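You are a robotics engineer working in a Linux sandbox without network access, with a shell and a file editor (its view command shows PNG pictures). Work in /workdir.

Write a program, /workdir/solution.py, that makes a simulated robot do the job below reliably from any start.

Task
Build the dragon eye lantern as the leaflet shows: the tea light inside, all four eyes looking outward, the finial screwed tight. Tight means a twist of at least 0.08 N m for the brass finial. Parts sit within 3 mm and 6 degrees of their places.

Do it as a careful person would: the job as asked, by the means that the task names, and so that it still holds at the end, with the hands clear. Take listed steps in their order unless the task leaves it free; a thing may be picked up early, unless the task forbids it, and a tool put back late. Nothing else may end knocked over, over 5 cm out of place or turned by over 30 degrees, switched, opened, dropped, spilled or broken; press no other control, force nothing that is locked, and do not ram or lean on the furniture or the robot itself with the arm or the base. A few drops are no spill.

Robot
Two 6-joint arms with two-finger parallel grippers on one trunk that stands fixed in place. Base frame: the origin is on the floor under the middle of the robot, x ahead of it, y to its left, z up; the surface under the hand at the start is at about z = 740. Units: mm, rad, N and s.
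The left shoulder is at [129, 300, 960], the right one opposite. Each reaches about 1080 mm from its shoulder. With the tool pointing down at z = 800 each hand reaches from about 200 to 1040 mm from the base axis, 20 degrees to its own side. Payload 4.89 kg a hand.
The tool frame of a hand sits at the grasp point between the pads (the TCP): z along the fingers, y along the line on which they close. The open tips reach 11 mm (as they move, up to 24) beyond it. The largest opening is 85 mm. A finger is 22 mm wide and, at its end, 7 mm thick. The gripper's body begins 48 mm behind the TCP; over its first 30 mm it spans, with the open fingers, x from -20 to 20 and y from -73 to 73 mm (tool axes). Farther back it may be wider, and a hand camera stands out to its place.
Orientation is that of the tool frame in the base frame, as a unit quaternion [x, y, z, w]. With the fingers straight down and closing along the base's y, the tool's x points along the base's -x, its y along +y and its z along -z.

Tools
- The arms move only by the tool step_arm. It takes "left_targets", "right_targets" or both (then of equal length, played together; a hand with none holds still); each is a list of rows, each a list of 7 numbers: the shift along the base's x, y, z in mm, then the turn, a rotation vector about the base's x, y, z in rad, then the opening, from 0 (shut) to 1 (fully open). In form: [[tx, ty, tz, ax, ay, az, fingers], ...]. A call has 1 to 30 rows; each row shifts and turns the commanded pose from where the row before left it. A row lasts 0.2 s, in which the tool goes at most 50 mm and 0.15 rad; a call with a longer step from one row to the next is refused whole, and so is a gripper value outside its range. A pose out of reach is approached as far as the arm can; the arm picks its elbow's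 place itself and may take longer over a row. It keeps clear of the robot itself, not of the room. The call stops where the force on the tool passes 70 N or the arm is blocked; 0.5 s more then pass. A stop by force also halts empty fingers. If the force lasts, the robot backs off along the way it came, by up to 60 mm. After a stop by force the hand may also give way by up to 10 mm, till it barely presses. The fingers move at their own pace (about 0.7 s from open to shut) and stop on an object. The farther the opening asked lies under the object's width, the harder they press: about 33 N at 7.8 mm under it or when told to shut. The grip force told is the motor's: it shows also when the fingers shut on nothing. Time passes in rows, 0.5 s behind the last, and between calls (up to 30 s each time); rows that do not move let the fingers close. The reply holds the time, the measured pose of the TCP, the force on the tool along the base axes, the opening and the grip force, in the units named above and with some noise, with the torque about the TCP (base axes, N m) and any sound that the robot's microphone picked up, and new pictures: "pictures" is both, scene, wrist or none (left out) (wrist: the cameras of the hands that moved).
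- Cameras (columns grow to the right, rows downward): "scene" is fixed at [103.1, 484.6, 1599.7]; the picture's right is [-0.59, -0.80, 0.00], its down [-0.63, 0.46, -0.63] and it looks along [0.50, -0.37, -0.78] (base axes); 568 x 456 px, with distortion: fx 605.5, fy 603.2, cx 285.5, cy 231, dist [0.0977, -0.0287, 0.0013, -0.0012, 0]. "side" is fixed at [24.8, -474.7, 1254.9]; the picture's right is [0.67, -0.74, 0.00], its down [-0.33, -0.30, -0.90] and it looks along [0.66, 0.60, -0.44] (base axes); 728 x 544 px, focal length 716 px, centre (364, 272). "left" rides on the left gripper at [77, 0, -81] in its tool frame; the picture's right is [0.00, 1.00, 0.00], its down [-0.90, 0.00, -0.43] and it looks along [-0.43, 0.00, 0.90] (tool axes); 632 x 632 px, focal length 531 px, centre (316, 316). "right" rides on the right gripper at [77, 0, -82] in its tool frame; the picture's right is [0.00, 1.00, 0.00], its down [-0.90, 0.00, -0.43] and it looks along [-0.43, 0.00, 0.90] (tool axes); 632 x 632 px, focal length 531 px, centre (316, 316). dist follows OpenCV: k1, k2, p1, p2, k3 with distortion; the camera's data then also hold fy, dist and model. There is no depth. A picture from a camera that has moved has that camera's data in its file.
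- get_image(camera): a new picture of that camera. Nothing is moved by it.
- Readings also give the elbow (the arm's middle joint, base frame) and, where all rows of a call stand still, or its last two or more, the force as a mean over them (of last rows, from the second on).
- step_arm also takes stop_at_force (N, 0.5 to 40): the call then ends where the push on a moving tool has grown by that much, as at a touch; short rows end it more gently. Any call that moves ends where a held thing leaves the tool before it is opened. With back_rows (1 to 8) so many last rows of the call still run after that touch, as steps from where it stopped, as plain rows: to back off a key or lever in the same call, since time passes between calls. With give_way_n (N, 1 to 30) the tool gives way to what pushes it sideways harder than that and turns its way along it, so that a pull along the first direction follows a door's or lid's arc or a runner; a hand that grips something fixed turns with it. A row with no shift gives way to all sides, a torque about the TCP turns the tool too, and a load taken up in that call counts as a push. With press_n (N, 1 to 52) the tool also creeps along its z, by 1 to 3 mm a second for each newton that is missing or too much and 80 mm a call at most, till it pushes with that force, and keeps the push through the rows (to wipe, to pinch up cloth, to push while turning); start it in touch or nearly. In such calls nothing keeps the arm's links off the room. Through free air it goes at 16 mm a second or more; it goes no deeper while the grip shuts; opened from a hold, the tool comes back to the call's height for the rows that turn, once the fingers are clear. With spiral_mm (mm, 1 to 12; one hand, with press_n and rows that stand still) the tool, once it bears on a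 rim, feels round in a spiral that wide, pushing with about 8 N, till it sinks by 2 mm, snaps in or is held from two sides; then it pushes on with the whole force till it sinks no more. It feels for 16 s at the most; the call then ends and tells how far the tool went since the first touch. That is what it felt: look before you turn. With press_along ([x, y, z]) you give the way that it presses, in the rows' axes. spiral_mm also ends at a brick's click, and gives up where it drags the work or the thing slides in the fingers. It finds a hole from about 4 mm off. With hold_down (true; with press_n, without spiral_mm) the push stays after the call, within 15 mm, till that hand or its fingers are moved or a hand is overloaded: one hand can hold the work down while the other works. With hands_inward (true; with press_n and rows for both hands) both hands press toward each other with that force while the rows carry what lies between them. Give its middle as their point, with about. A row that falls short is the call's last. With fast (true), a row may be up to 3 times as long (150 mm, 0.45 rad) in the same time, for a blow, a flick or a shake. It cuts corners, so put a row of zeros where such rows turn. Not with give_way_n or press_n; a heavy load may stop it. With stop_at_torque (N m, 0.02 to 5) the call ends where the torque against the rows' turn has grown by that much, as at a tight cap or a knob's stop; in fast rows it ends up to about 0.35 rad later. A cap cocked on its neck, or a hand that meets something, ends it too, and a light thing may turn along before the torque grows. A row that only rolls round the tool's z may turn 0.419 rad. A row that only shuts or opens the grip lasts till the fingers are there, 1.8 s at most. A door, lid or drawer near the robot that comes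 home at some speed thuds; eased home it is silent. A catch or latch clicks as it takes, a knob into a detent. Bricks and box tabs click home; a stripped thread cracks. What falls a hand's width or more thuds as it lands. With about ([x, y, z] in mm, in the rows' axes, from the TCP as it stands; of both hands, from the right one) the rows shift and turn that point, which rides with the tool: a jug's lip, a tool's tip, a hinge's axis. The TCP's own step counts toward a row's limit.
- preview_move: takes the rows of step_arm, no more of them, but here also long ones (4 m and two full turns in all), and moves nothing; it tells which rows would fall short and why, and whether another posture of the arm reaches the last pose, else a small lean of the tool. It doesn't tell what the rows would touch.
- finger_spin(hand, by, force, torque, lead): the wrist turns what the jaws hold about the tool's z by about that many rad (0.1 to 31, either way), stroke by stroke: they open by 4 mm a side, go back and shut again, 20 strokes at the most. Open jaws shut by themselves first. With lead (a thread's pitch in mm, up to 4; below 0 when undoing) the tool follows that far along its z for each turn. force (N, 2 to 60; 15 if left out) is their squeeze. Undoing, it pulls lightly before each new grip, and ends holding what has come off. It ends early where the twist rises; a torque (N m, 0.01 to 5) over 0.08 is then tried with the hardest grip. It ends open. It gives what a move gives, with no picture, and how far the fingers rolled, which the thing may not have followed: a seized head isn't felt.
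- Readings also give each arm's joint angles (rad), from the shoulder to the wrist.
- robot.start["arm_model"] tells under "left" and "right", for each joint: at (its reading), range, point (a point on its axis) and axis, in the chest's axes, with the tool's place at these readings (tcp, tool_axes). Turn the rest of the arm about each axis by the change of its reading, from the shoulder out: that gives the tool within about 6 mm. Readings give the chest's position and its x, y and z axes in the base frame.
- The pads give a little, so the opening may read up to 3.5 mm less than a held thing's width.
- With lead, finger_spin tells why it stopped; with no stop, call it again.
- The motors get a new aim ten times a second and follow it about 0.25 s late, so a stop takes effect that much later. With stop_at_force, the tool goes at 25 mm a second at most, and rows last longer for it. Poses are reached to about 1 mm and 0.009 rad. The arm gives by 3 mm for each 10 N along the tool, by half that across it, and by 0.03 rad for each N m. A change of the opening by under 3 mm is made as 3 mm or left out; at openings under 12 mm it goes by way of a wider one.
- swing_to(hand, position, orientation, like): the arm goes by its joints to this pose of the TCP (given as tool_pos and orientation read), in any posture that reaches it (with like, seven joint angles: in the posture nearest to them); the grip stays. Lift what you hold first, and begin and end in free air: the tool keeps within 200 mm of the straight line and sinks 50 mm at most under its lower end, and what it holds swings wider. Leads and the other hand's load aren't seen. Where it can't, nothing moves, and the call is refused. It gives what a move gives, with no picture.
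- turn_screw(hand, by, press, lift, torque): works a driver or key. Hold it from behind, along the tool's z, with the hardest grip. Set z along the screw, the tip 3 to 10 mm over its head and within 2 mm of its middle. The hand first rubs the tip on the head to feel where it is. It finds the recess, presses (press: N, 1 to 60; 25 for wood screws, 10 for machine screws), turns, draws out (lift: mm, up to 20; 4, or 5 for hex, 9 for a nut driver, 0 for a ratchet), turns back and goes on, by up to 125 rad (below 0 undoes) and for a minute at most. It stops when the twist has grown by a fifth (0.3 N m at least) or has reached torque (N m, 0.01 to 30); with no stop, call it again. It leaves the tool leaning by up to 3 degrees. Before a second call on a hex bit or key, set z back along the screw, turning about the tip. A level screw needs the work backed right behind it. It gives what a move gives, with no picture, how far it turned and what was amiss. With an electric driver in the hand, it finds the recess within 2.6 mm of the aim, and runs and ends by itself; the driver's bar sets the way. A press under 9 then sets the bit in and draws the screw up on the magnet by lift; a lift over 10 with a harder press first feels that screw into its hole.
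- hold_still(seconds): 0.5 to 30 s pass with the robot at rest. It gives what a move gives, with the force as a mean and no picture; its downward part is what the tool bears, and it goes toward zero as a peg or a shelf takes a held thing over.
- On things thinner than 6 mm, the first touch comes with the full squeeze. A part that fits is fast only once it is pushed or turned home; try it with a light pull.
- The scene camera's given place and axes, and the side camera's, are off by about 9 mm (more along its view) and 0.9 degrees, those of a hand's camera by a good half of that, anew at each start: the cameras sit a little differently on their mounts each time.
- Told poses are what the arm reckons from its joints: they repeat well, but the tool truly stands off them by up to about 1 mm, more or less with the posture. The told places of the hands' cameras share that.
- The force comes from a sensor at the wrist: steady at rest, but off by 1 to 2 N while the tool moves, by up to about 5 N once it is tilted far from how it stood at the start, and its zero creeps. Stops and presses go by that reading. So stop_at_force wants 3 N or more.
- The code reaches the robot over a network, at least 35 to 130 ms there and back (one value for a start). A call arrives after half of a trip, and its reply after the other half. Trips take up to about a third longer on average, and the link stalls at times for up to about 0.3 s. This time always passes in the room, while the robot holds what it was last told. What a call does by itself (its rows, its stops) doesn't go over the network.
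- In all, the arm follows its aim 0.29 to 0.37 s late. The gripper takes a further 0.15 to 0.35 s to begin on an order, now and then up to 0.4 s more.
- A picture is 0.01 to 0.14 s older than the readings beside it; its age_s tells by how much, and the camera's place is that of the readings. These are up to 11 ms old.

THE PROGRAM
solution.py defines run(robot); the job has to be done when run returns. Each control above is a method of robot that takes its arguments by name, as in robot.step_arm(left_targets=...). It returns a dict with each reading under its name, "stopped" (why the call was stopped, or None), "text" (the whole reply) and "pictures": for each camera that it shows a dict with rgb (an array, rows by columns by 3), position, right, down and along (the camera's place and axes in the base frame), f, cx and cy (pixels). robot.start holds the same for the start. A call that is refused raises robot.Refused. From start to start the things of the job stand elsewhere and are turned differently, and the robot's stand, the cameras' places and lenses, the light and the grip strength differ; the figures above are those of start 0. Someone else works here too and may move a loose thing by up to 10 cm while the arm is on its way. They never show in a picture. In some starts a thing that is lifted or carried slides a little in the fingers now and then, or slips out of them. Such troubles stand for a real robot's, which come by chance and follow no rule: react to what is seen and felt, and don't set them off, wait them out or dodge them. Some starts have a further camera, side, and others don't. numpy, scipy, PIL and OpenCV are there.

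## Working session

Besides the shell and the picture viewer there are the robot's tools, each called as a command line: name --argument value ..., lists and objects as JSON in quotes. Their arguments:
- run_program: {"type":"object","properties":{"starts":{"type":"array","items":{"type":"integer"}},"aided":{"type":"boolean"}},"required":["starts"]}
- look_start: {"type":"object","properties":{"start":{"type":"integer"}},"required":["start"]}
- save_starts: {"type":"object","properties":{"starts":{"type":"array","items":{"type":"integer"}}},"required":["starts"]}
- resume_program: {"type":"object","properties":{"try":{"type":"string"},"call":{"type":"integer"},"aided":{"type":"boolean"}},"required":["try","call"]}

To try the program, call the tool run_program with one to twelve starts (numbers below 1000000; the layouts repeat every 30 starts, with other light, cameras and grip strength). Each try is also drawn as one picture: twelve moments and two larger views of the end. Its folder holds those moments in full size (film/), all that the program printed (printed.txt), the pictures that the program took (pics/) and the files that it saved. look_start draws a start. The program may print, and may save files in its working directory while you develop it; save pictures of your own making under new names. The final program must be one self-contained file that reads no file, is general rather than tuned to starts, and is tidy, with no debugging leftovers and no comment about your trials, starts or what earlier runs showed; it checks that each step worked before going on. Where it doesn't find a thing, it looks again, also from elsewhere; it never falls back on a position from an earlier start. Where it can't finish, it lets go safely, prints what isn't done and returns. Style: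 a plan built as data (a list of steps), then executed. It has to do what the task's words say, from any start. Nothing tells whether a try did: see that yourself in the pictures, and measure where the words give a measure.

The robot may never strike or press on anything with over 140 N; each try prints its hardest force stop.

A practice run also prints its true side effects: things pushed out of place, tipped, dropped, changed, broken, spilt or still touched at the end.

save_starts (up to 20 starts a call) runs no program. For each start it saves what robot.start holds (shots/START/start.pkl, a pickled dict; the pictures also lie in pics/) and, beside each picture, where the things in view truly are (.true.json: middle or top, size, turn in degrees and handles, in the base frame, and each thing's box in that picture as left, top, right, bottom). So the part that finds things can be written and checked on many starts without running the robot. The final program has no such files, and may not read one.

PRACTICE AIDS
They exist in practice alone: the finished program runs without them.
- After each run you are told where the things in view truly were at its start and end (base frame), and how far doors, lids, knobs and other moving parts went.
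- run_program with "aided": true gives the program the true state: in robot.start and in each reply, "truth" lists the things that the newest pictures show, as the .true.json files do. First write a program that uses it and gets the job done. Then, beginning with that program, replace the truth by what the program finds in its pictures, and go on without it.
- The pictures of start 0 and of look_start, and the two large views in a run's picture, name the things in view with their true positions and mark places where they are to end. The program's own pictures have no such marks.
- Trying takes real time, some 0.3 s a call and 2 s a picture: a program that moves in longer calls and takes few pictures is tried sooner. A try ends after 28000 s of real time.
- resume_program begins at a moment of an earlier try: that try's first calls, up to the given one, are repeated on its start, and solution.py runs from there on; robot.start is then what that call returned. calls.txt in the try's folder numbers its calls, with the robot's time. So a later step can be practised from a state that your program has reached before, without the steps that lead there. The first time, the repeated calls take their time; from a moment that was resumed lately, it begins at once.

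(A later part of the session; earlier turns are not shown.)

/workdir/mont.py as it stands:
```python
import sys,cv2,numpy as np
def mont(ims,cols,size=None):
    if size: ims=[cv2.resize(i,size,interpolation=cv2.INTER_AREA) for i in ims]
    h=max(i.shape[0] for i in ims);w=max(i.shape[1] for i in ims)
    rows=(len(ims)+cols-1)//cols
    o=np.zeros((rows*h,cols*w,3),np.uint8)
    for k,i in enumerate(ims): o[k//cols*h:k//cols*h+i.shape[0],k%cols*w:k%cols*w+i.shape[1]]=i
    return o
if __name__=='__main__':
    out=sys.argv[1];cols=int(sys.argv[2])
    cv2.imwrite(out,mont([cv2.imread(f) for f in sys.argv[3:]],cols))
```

View /workdir/v/a.png

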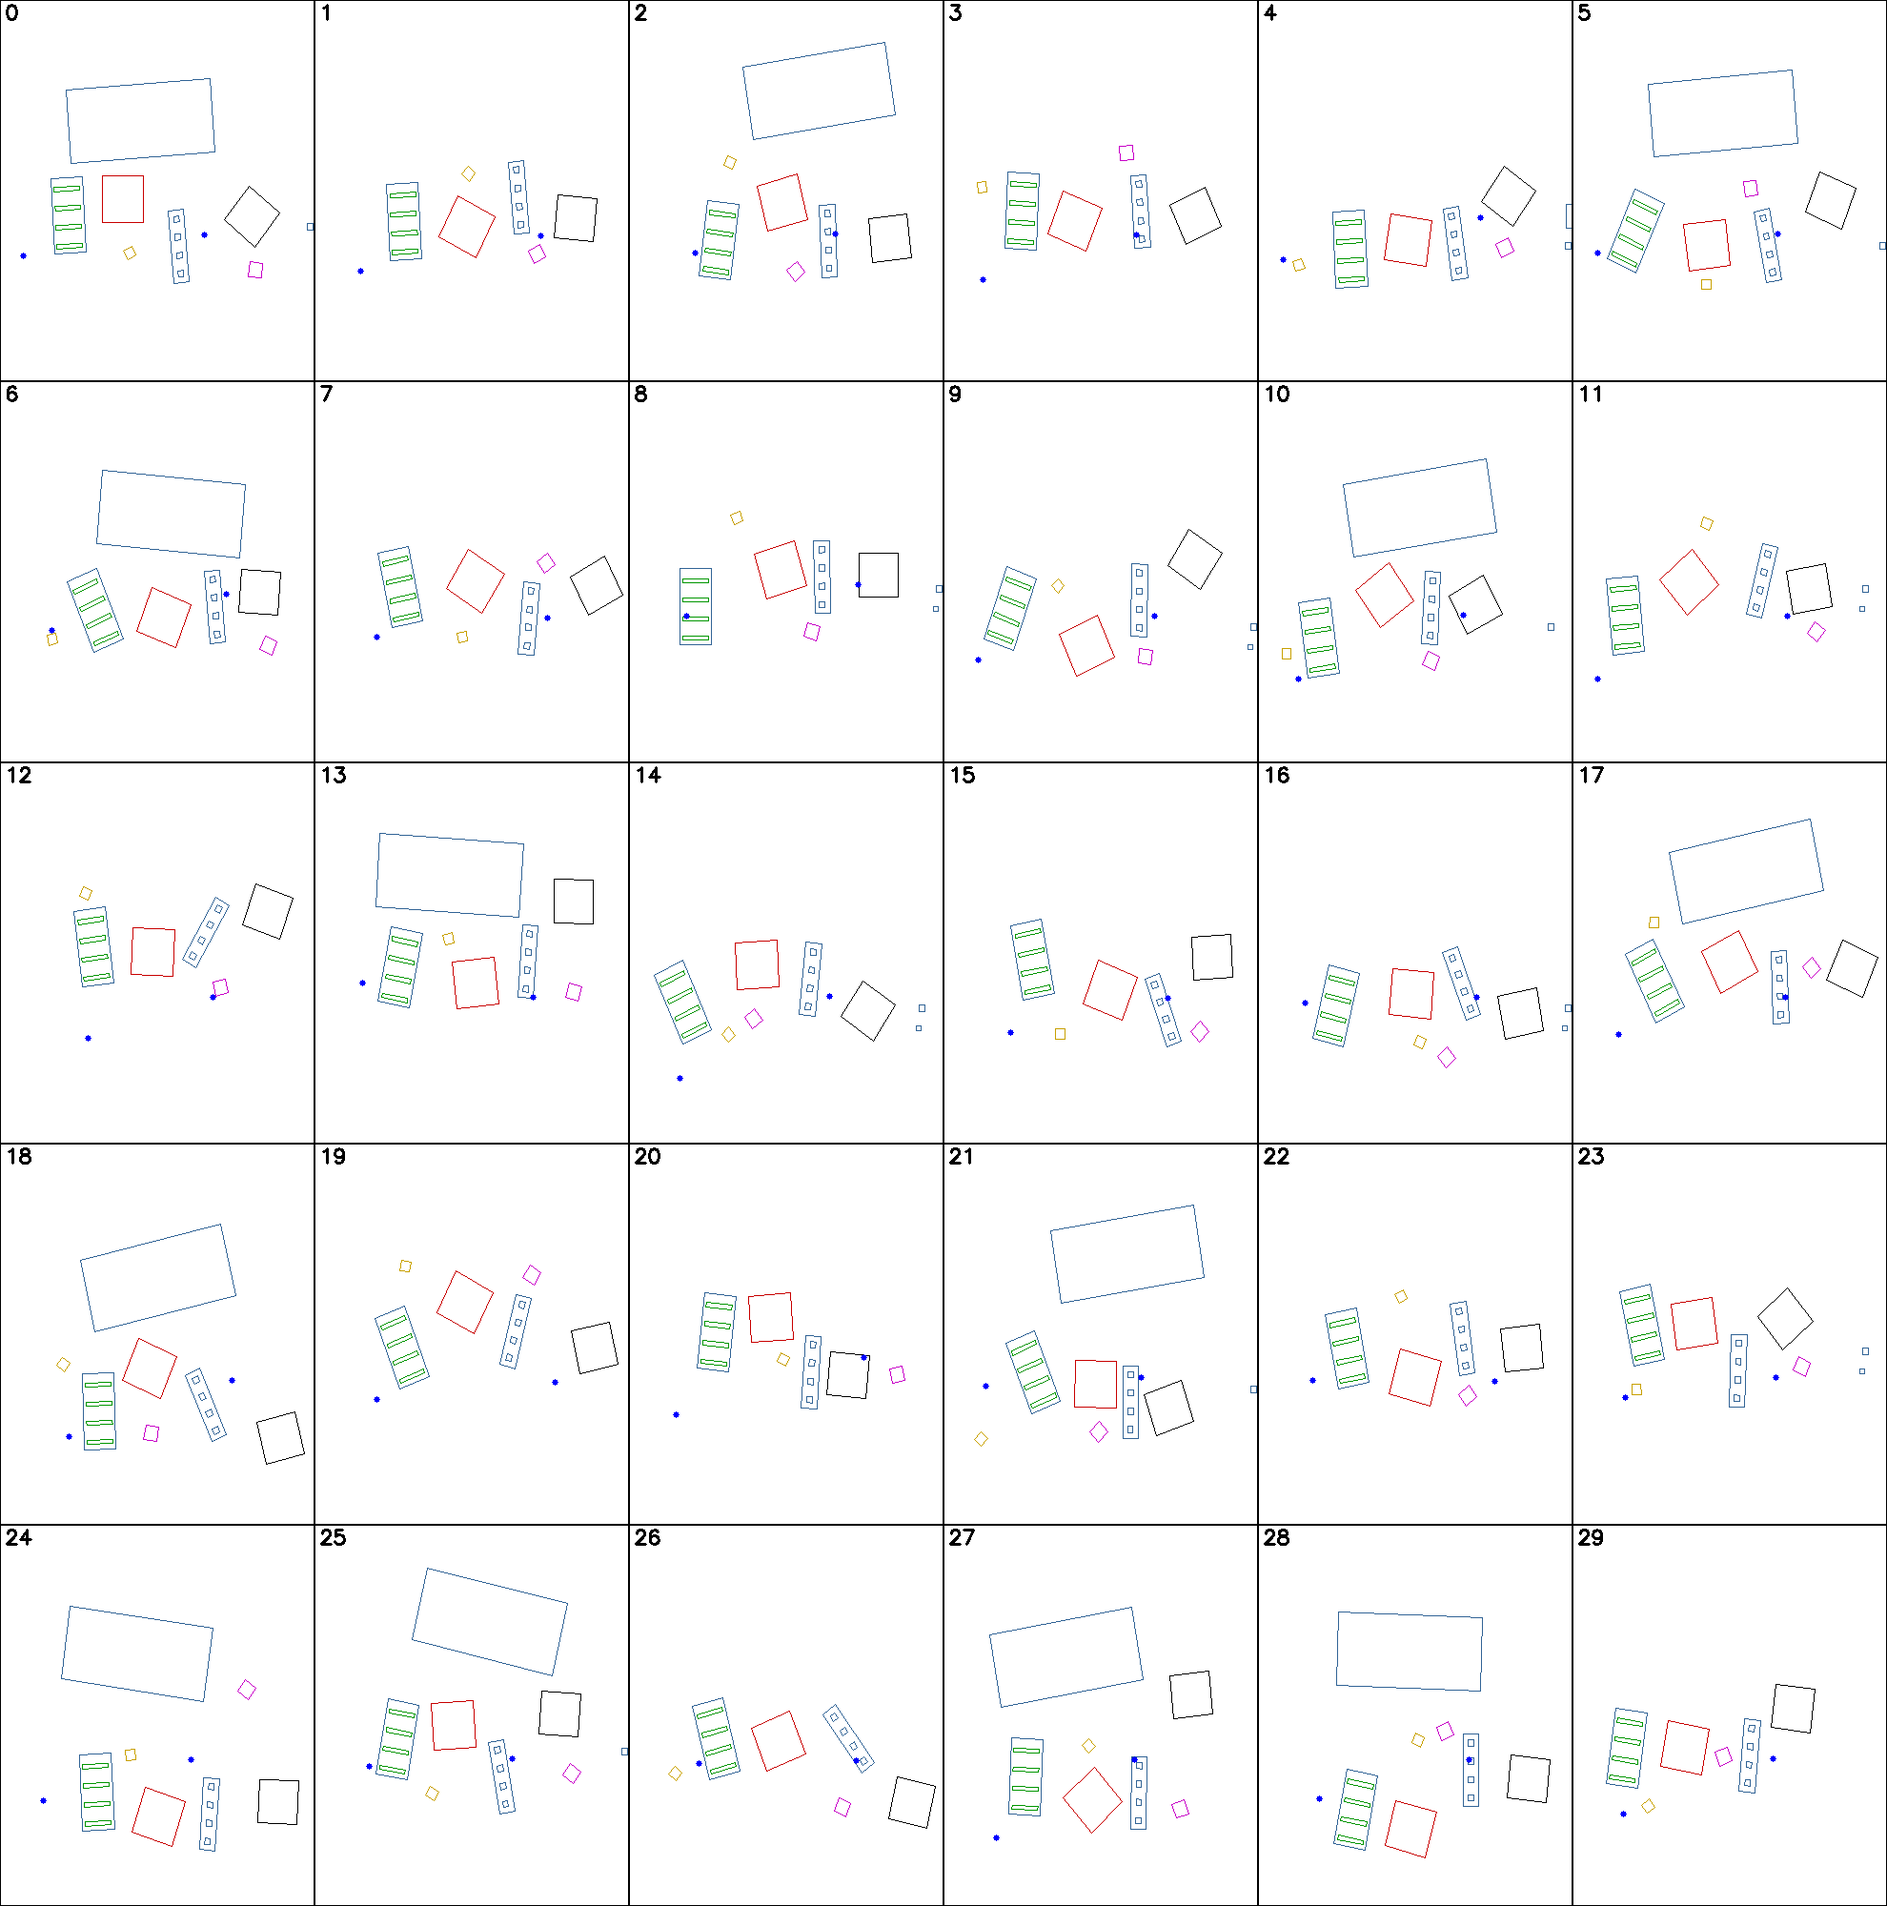

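```bash
cd /workdir; cat > devlib.py <<'E'
import numpy as np, cv2, pickle, json
from scipy.spatial.transform import Rotation as Rot
DOWN=np.diag([-1.,1.,-1.])
def Rz(a): return Rot.from_rotvec([0,0,a]).as_matrix()
def pose_R(yaw,tilt=0.0): return Rz(yaw)@DOWN@Rot.from_rotvec([0,tilt,0]).as_matrix()
class Hand:
    def __init__(s,robot,side,log):
        s.r=robot;s.side=side;s.log=log;s.open=1.0;s.take(robot.start)
    def take(s,rep):
        s.rep=rep
        s.p=np.array(rep[s.side+'_tool_pos'],float);s.R=Rot.from_quat(rep[s.side+'_orientation']).as_matrix()
        s.F=np.array(rep[s.side+'_wrist_force']);s.M=np.array(rep[s.side+'_moment']);s.w=rep[s.side+'_opening']
    def rows(s,rows,**k):
        rep=s.r.step_arm(**{s.side+'_targets':[[float(v) for v in r] for r in rows]},**k);s.take(rep)
        if rep['stopped']: print('stopped',rep['stopped'])
        return rep
    def go(s,p=None,R=None,op=None,step=45,**k):
        if op is not None: s.open=op
        d=np.zeros(3) if p is None else np.array(p,float)-s.p
        w=np.zeros(3) if R is None else Rot.from_matrix(R@s.R.T).as_rotvec()
        n=int(max(1,np.ceil(np.linalg.norm(d)/step),np.ceil(np.linalg.norm(w)/0.14)))
        rows=[[*(d/n),*(w/n),s.open]]*n+[[0]*6+[s.open]]
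        while rows:
            rep=s.rows(rows[:30],**k);rows=rows[30:]
            if rep['stopped']: break
        return rep
    def snap(s,name):
        rep=s.r.get_image(camera=s.side)
        pic=rep['pictures'][s.side]
        d=dict(pic);d['p']=s.p;d['R']=s.R;d['name']=name;d['w']=s.w;d['side']=s.side;d['truth']=rep.get('truth')
        pickle.dump(d,open(f'v_{len(s.log):03d}_{name}.pkl','wb'));s.log.append(name)
        return d
    def view(s,target,yaw,dist,tilt=0.0):
        R=pose_R(yaw,tilt);cam=np.array([77,0,-81.]);al=np.array([-.43,0,.903])
        s.go(np.array(target)-R@(cam+al*dist),R)
E
cat > explore1.py <<'E'
def run(robot):
    log=[]
    L=Hand(robot,'left',log);R=Hand(robot,'right',log)
    T={}
    tr=robot.start['truth']; print(type(tr), str(tr)[:600])
    for t in (tr['things'] if isinstance(tr,dict) and 'things' in tr else tr): T.setdefault(t['name'],[]).append(t)
    c=lambda n,i=0: np.array(T[n][i]['centre'])
    rep=robot.get_image(camera='right'); print(rep.keys(), rep['text'])
    R.view(c('lantern roof'),0,230); print(R.rep['text']); R.snap('roof')
    R.view(c('lantern roof')+[0,0,20],0.8,170); R.snap('roof')
    R.view(c('lantern roof')+[0,0,10],0,190,-0.6); R.snap('roof')
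    R.go(R.p+[0,0,100],pose_R(0))
    R.view(c('electric tea light'),0,170); R.snap('tea')
    R.go(R.p+[0,0,120],pose_R(0))
    p=c('grooved post',0)+[0,0,50]
    R.view(p,0,150); R.snap('post')
    R.view(p,0.8,150); R.snap('post')
    R.view(p,0,150,0.44); R.snap('post')
    R.view(p-[0,0,45],1.2,230,-0.5); R.snap('post')
    R.go(R.p+[0,0,100],pose_R(0))
    R.go([500,-250,1000],pose_R(0))
    b=c('lantern base')
    L.view(b,0,300); L.snap('base')
    L.view(b,0,200); L.snap('base')
    L.view(b,0.7,220); L.snap('base')
    L.view(b,-0.7,220); L.snap('base')
    L.view(b,0,240,0.44); L.snap('base')
    L.view(b+[-43,-43,10],0,170,0.44); L.snap('base')
    L.go(L.p+[0,0,100],pose_R(0))
    L.view(c('brass finial'),0,260); L.snap('finial')
    L.view(c('brass finial'),0,170); L.snap('finial')
    L.go(L.p+[0,0,150],pose_R(0))
    p=c('eye pane',0)
    L.view(p,0,200); L.snap('pane')
    L.view(p+[0,0,40],0,160,0.44); L.snap('pane')
    L.view(p,0,220,-0.5); L.snap('pane')
    L.view(p+[50,0,0],-1.52,230,-0.3); L.snap('pane')
    L.go(L.p+[0,0,150],pose_R(0))
    L.view([840,178,873],0,430,-0.5); L.snap('leaflet')
E
cat devlib.py explore1.py > solution.py; python3 -c "
from devlib import *
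print(pose_R(0,0.44)@np.array([-.43,0,.903]))"
```

```text
[ 0.00441988  0.         -1.00014472]
```

run_program --starts '[0]' --aided true

```text
start 0: the program ran to its end; ended at 61 s after 50 calls; force stops 0; side effects: none; picture: runs/003_start0/film.png
truly, at the start (base frame, mm): lantern base middle [653.0, 230.0, 754.0], turned -180.0 degrees; electric tea light middle [467.0, -157.0, 761.0], turned -5.0 degrees; grooved post middle [457.0, 61.0, 802.0], turned -85.0 degrees; eye pane middle [529.0, 386.0, 793.0], turned -87.0 degrees; grooved post middle [505.0, 65.0, 802.0], turned -85.0 degrees; eye pane middle [579.0, 388.0, 793.0], turned -87.0 degrees; grooved post middle [553.0, 70.0, 802.0], turned -85.0 degrees; eye pane middle [629.0, 390.0, 793.0], turned -87.0 degrees; grooved post middle [600.0, 74.0, 802.0], turned -85.0 degrees; eye pane middle [679.0, 393.0, 793.0], turned -87.0 degrees; lantern roof middle [607.0, -147.0, 772.0], turned 51.0 degrees; brass finial middle [511.0, 210.0, 755.0], turned 28.0 degrees; post holder middle [529.0, 67.0, 753.0], turned -85.0 degrees; pane holder middle [610.0, 389.0, 753.0], turned -87.0 degrees; leaflet middle [858.0, 178.0, 873.0], turned -86.0 degrees; spacer pillar middle [580.0, -315.0, 776.0], turned -90.0 degrees
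truly, at the end (base frame, mm): lantern base middle [653.0, 230.0, 754.0], turned -180.0 degrees; electric tea light middle [467.0, -157.0, 761.0], turned -5.0 degrees; grooved post middle [457.0, 61.0, 802.0], turned -85.0 degrees; eye pane middle [529.0, 386.0, 793.0], turned -87.0 degrees; grooved post middle [505.0, 65.0, 802.0], turned -85.0 degrees; eye pane middle [579.0, 388.0, 793.0], turned -87.0 degrees; grooved post middle [553.0, 70.0, 802.0], turned -85.0 degrees; eye pane middle [629.0, 390.0, 793.0], turned -87.0 degrees; grooved post middle [600.0, 74.0, 802.0], turned -85.0 degrees; eye pane middle [679.0, 393.0, 793.0], turned -87.0 degrees; lantern roof middle [607.0, -147.0, 772.0], turned 51.0 degrees; brass finial middle [511.0, 210.0, 755.0], turned 28.0 degrees; spacer pillar middle [580.0, -315.0, 776.0], turned -90.0 degrees; nylon bush middle [528.0, -306.0, 761.0], turned -90.0 degrees; nylon bush middle [528.0, -352.0, 761.0], turned -90.0 degrees; spacer pillar middle [580.0, -375.0, 776.0], turned -90.0 degrees
<class 'list'> [{'name': 'lantern base', 'centre': [653.0, 230.0, 754.0], 'size': [122.0, 122.0, 28.0], 'yaw': -180.0, 'tilt': 0, 'foot_top_z': [740.0, 768.0]}, {'name': 'electric tea light', 'centre': [467.0, -157.0, 761.0], 'size': [38.0, 38.0, 43.0], 'yaw': -5.0, 'tilt': 0, 'foot_top_z': [740.0, 783.0]}, {'name': 'grooved post', 'centre': [457.0, 61.0, 802.0], 'size': [16.0, 16.0, 100.0], 'yaw': -85.0, 'tilt': 0, 'foot_top_z': [752.0, 852.0]}, {'name': 'eye pane', 'centre': [529.0, 386.0, 793.0], 'size': [75.0, 11.0, 83.0], 'yaw': -87.0, 'tilt': 3, 'foot_top_z': [752.0, 835.0]}, {'name': 'grooved post', '
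dict_keys(['stopped', 'text', 'taken', 'truth', 'pictures']) taken
time: 2.2
left_tool_pos: [505.0, 520.4, 1074.9]
left_orientation: [-0.001, 1.0, 0.0, 0.0]
left_wrist_force: [0.3, 0.0, -0.2]
left_moment: [0.01, 0.04, 0.0]
left_opening: 85.0
left_gripper_force: 0.0
left_joint angles: [-0.52, -0.12, 0.0, 1.857, 1.738, 1.571, -0.518]
left_elbow: [19.1, 388.9, 1382.1]
right_tool_pos: [585.2, -147.3, 899.0]
right_orientation: [0.0, 1.0, 0.001, 0.001]
right_wrist_force: [-0.1, 0.5, 0.3]
right_moment: [-0.08, 0.02, 0.03]
right_opening: 85.0
right_gripper_force: 0.0
right_joint angles: [0.25, 0.36, 0.0, 1.798, 2.159, 1.569, 0.25]
right_elbow: [203.1, -375.9, 1358.1]
right joints allow a turn about the tool's z of: [2.793, -3.316]
chest position: [-0.0, -0.1, 959.9]
chest axes: [[1.0, 0.0, 0.0], [0.0, 1.0, 0.0], [0.0, 0.0, 1.0]]
```

```bash
cd /workdir; ls runs/003_start0 runs/003_start0/pics; head -20 runs/003_start0/calls.txt; cat > tomont.py <<'E'
import sys,pickle,glob,cv2
from mont import mont
out=sys.argv[1];cols=int(sys.argv[2])
ims=[]
for f in sys.argv[3:]:
    d=pickle.load(open(f,'rb'));i=cv2.cvtColor(d['rgb'],cv2.COLOR_RGB2BGR).copy()
    cv2.putText(i,f.split('/')[-1],(5,15),0,0.5,(0,0,255),1);ims.append(i)
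cv2.imwrite(out,mont(ims,cols))
E
find . -name 'v_*pkl' | sort
```

```text
runs/003_start0:
calls.txt
film
film.png
pics
printed.txt
solution.py
v_000_roof.pkl
v_001_roof.pkl
v_002_roof.pkl
v_003_tea.pkl
v_004_post.pkl
v_005_post.pkl
v_006_post.pkl
v_007_post.pkl
v_008_base.pkl
v_009_base.pkl
v_010_base.pkl
v_011_base.pkl
v_012_base.pkl
v_013_base.pkl
v_014_finial.pkl
v_015_finial.pkl
v_016_pane.pkl
v_017_pane.pkl
v_018_pane.pkl
v_019_pane.pkl
v_020_leaflet.pkl

runs/003_start0/pics:
000_left.json
000_left.png
000_right.json
000_right.png
000_scene.json
000_scene.png
000_side.json
000_side.png
001_right.json
001_right.png
003_right.json
003_right.png
005_right.json
005_right.png
008_right.json
008_right.png
011_right.json
011_right.png
015_right.json
015_right.png
017_right.json
017_right.png
020_right.json
020_right.png
022_right.json
022_right.png
027_left.json
027_left.png
030_left.json
030_left.png
032_left.json
032_left.png
035_left.json
035_left.png
037_left.json
037_left.png
039_left.json
039_left.png
043_left.json
043_left.png
045_left.json
045_left.png
049_left.json
049_left.png
051_left.json
051_left.png
053_left.json
053_left.png
056_left.json
056_left.png
060_left.json
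060_left.png
1 0.1 s get_image
2 2.2 s step_arm
3 2.3 s get_image
4 4.4 s step_arm
5 4.5 s get_image
6 7.0 s step_arm
7 7.1 s get_image
8 9.0 s step_arm
9 10.7 s step_arm
10 10.8 s get_image
11 12.3 s step_arm
12 14.1 s step_arm
13 14.2 s get_image
14 16.3 s step_arm
15 16.4 s get_image
16 18.7 s step_arm
17 18.8 s get_image
18 21.9 s step_arm
19 22.0 s get_image
20 24.9 s step_arm
./runs/003_start0/v_000_roof.pkl
./runs/003_start0/v_001_roof.pkl
./runs/003_start0/v_002_roof.pkl
./runs/003_start0/v_003_tea.pkl
./runs/003_start0/v_004_post.pkl
./runs/003_start0/v_005_post.pkl
./runs/003_start0/v_006_post.pkl
./runs/003_start0/v_007_post.pkl
./runs/003_start0/v_008_base.pkl
./runs/003_start0/v_009_base.pkl
./runs/003_start0/v_010_base.pkl
./runs/003_start0/v_011_base.pkl
./runs/003_start0/v_012_base.pkl
./runs/003_start0/v_013_base.pkl
./runs/003_start0/v_014_finial.pkl
./runs/003_start0/v_015_finial.pkl
./runs/003_start0/v_016_pane.pkl
./runs/003_start0/v_017_pane.pkl
./runs/003_start0/v_018_pane.pkl
./runs/003_start0/v_019_pane.pkl
./runs/003_start0/v_020_leaflet.pkl
```

```bash
cd /workdir; R=runs/003_start0; python3 tomont.py v/a.png 3 $R/v_00[0-3]* $R/v_01[45]*; python3 tomont.py v/b.png 2 $R/v_00[4-7]*; python3 tomont.py v/c.png 3 $R/v_00[89]* $R/v_01[0-3]*;  python3 tomont.py v/d.png 3 $R/v_01[6-9]* $R/v_020*
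```

```text
(no output)
```

View /workdir/v/a.png

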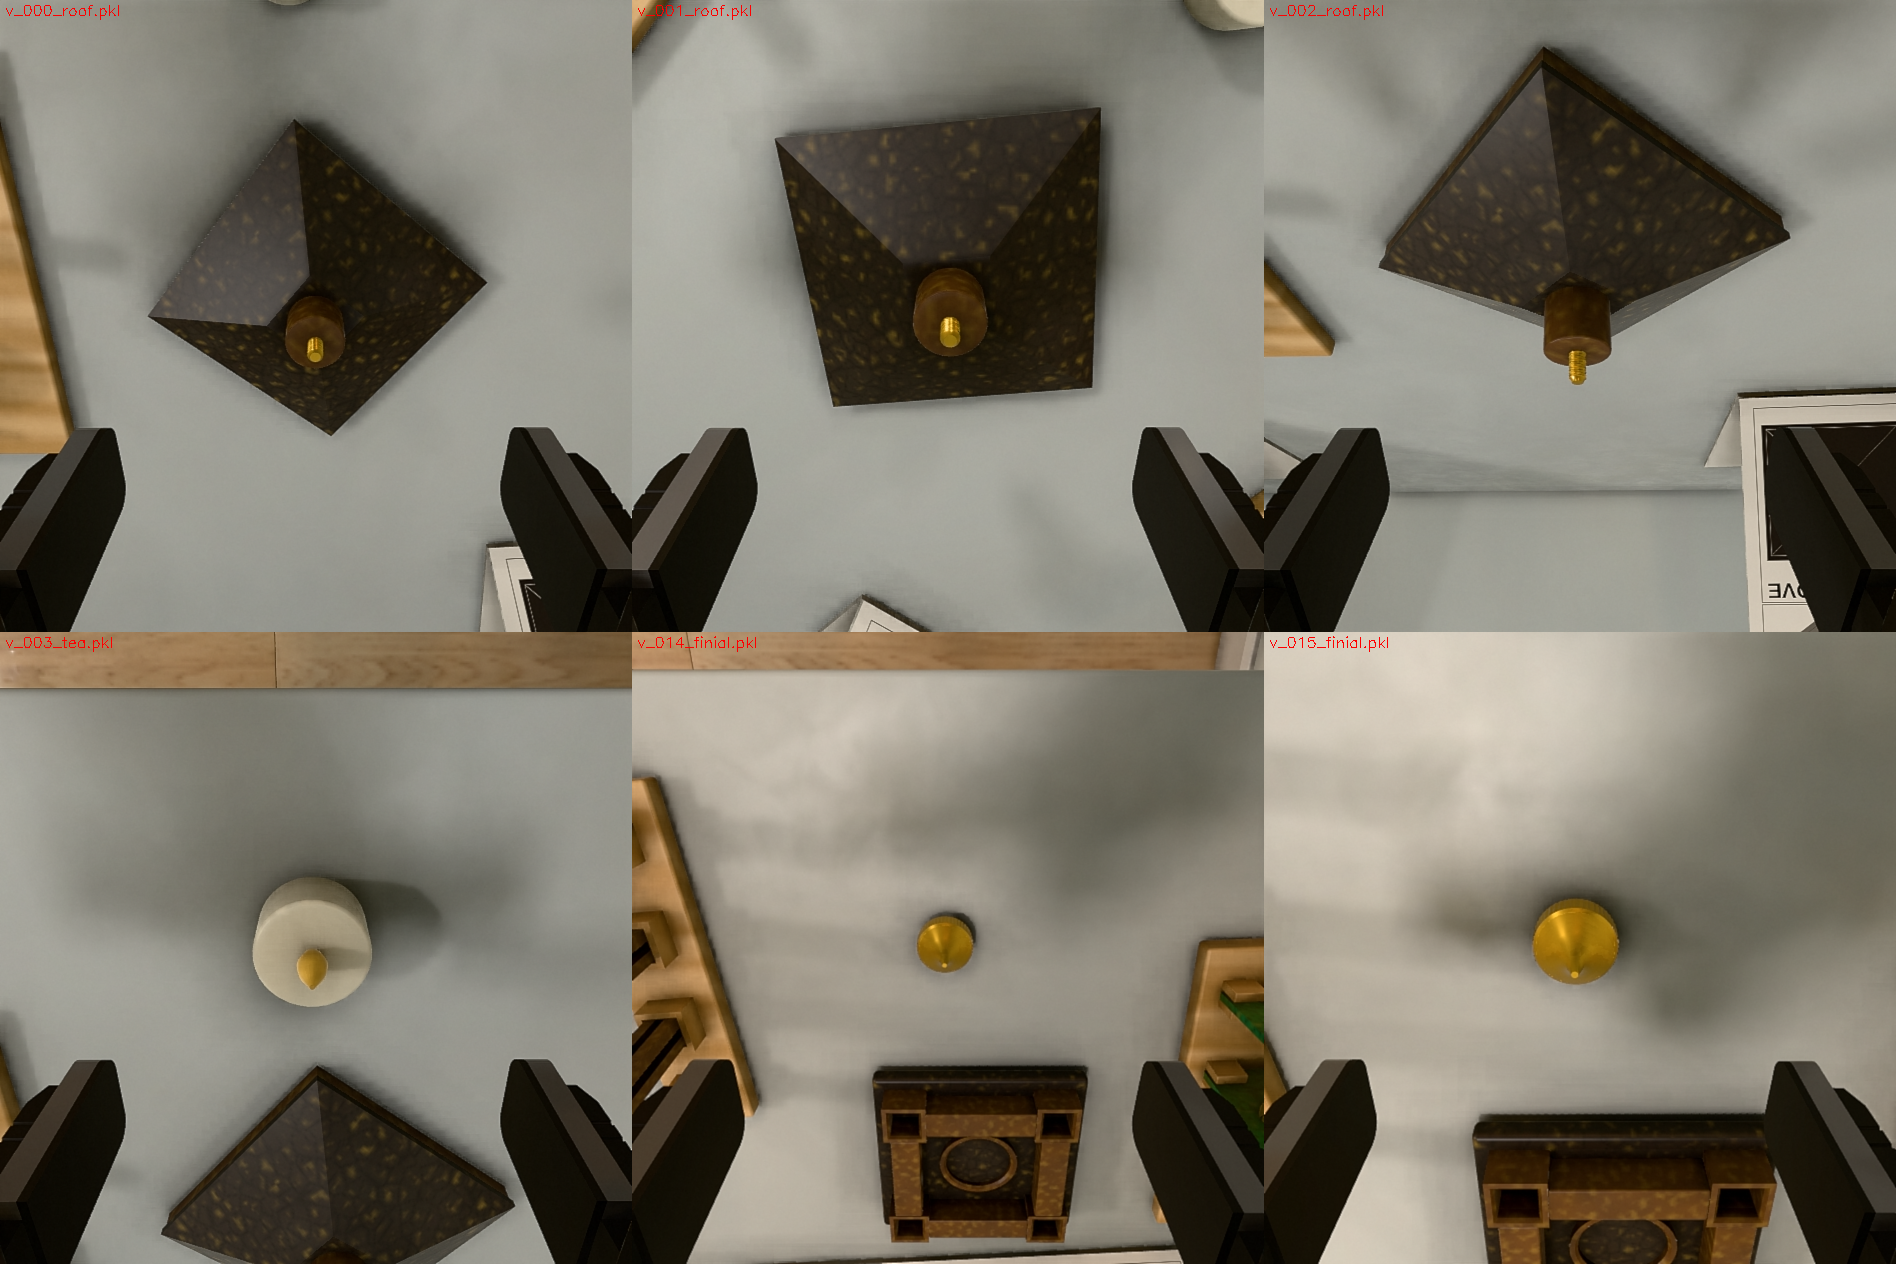

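View /workdir/v/b.png

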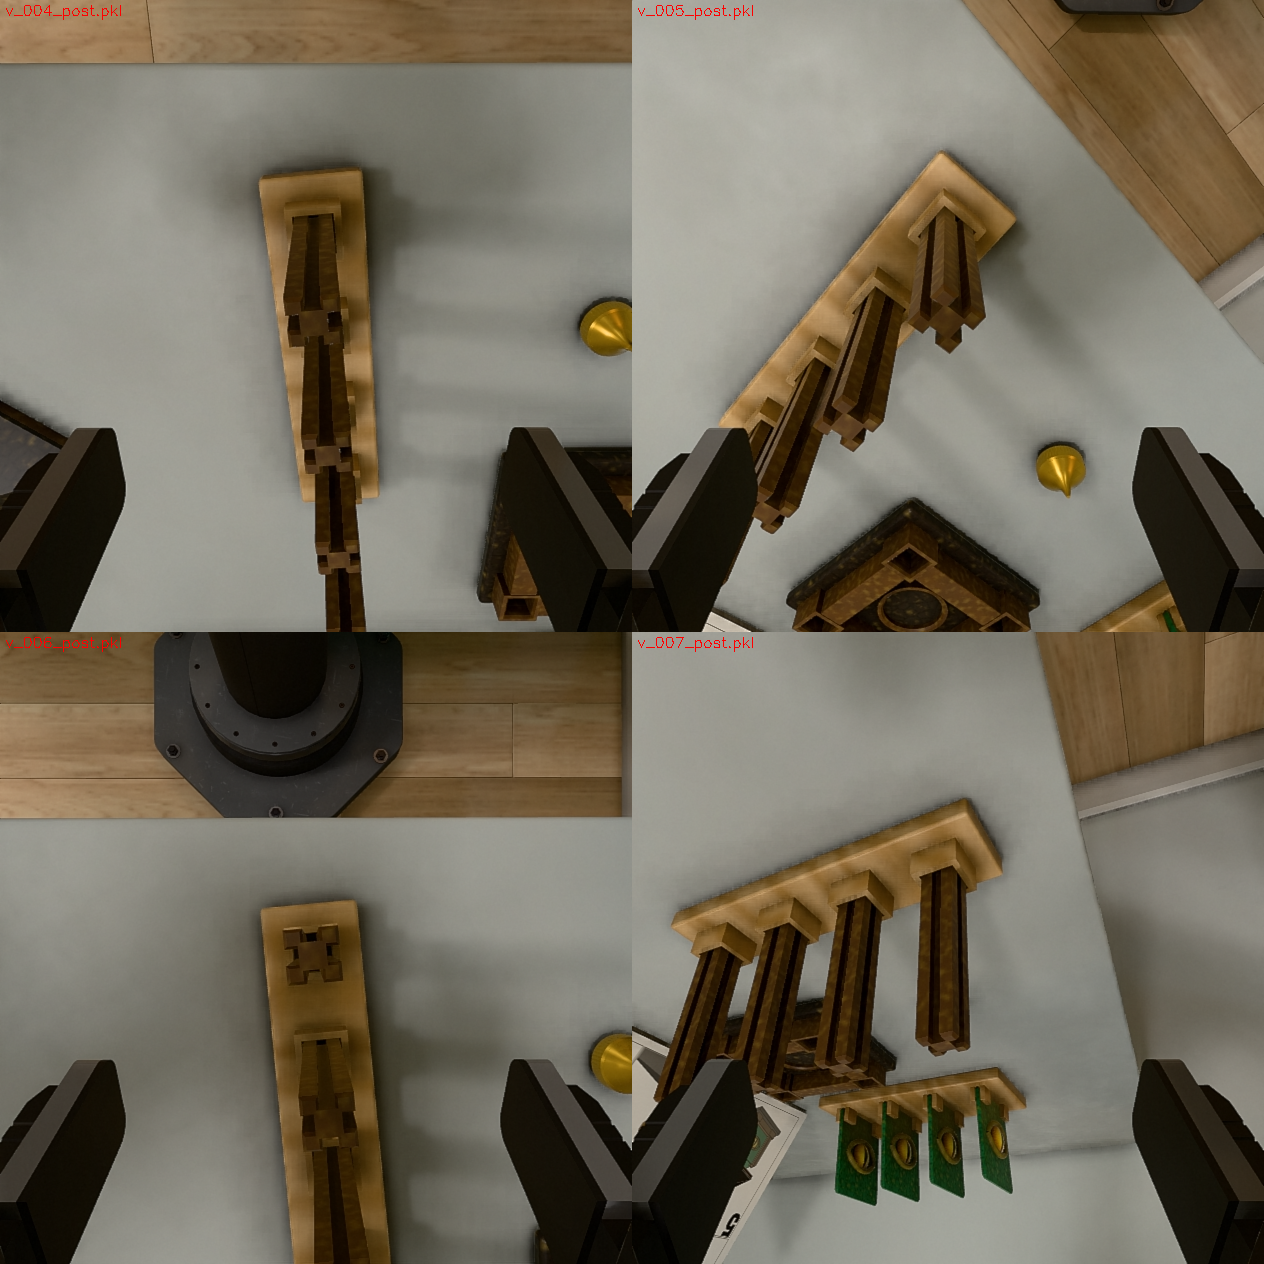

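View /workdir/v/c.png

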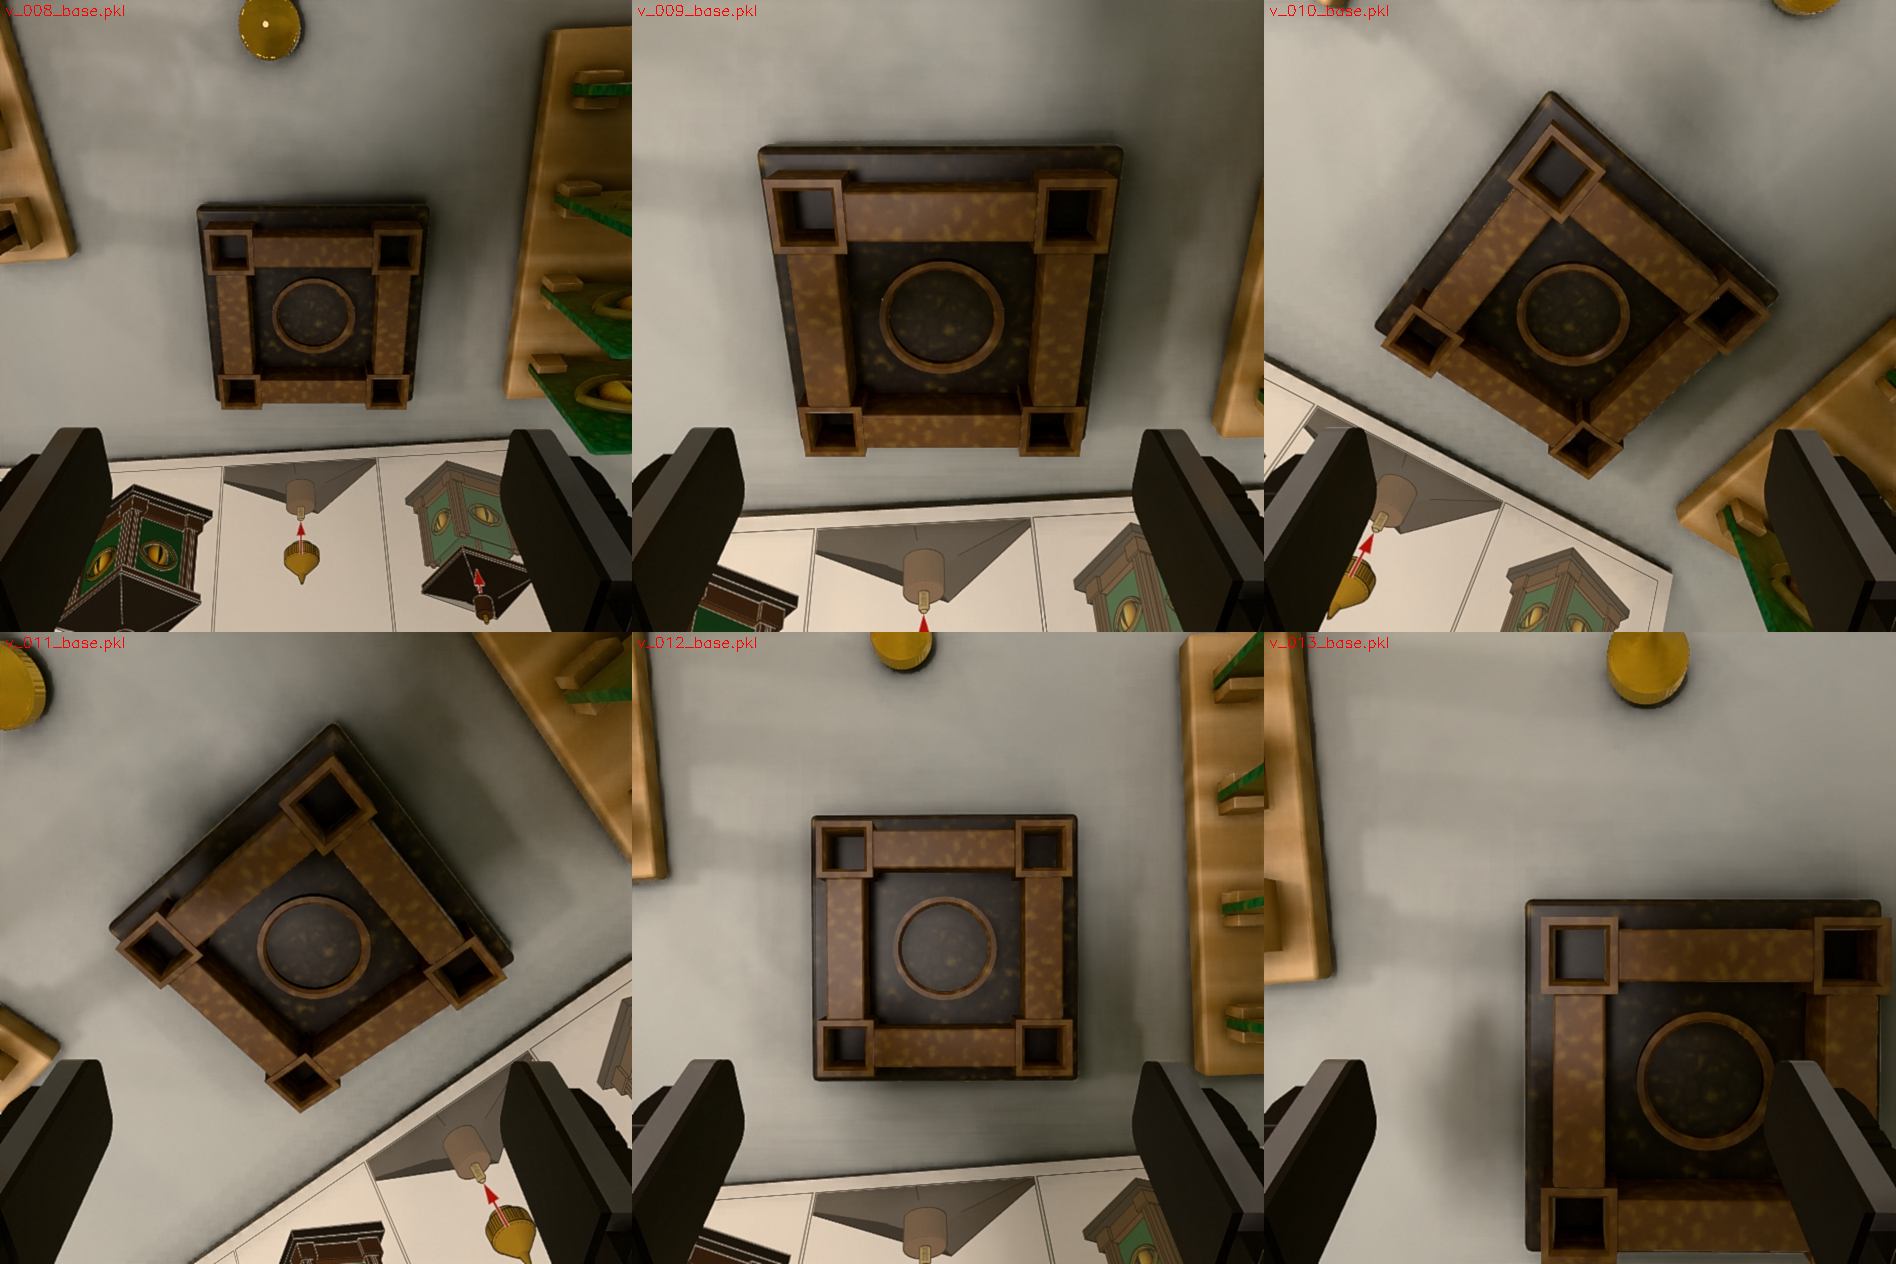

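View /workdir/v/d.png

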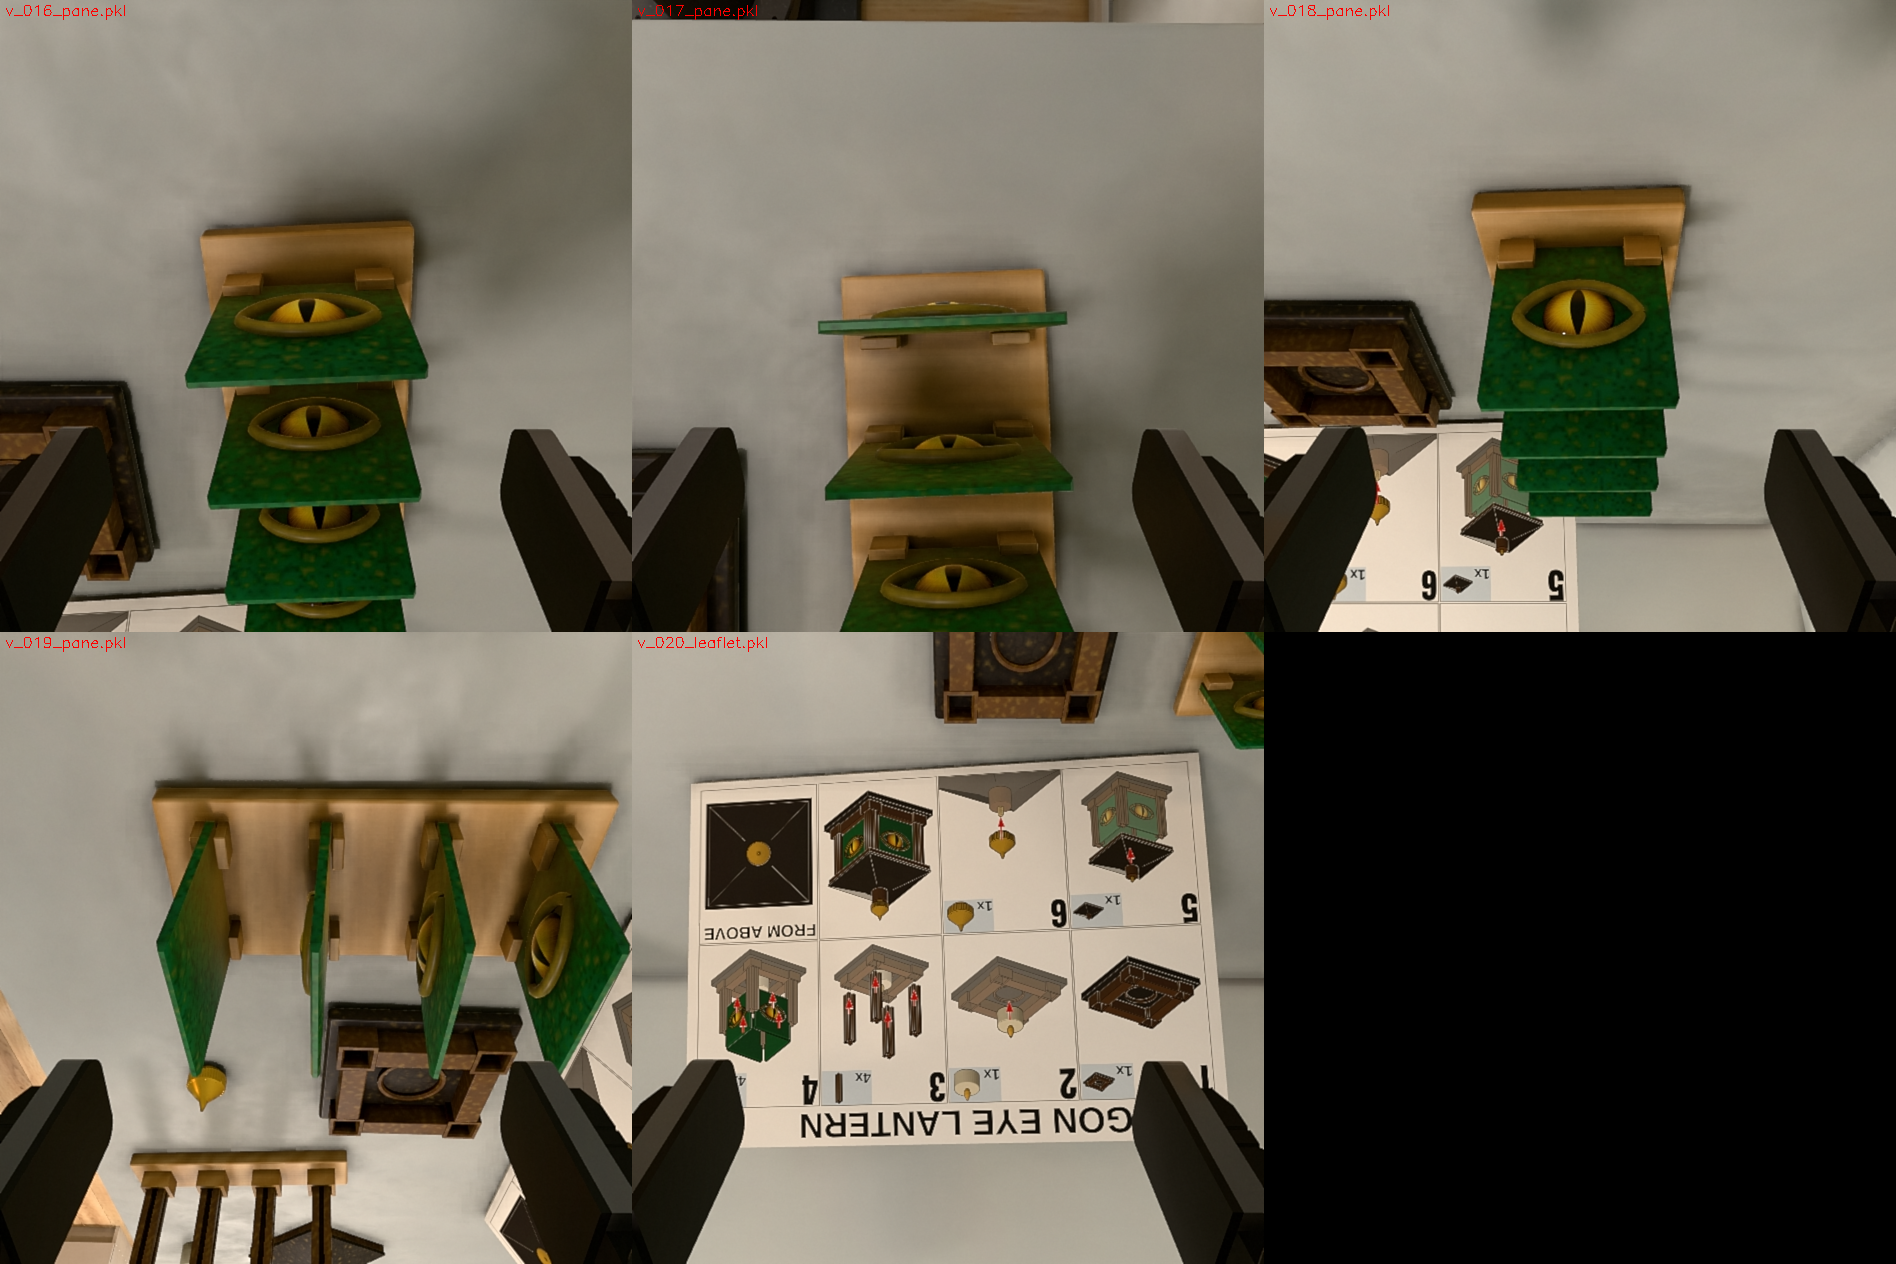

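```bash
cd /workdir; cat > zoom.py <<'E'
import sys,pickle,cv2,numpy as np
from mont import mont
def load(f):
    if f.endswith('.pkl'): return cv2.cvtColor(pickle.load(open(f,'rb'))['rgb'],cv2.COLOR_RGB2BGR)
    return cv2.imread(f)
def zoom(f,cx,cy,r,size=600,g=0.7):
    i=load(f);i=cv2.copyMakeBorder(i,r,r,r,r,0)[cy:cy+2*r,cx:cx+2*r]
    i=cv2.resize(i,(size,size),interpolation=cv2.INTER_CUBIC)
    return (255*(i/255.)**g).astype(np.uint8)
E
python3 - <<'E'
from zoom import *
R='runs/003_start0/'
cv2.imwrite('v/a.png',mont([zoom(R+'v_013_base.pkl',316,322,60),zoom(R+'v_009_base.pkl',175,205,70),zoom(R+'v_015_finial.pkl',260,550,70),zoom(R+'v_006_post.pkl',313,325,45),zoom(R+'v_007_post.pkl',312,390,50),zoom(R+'v_002_roof.pkl',313,335,60)],3))
E
```

```text
(no output)
```

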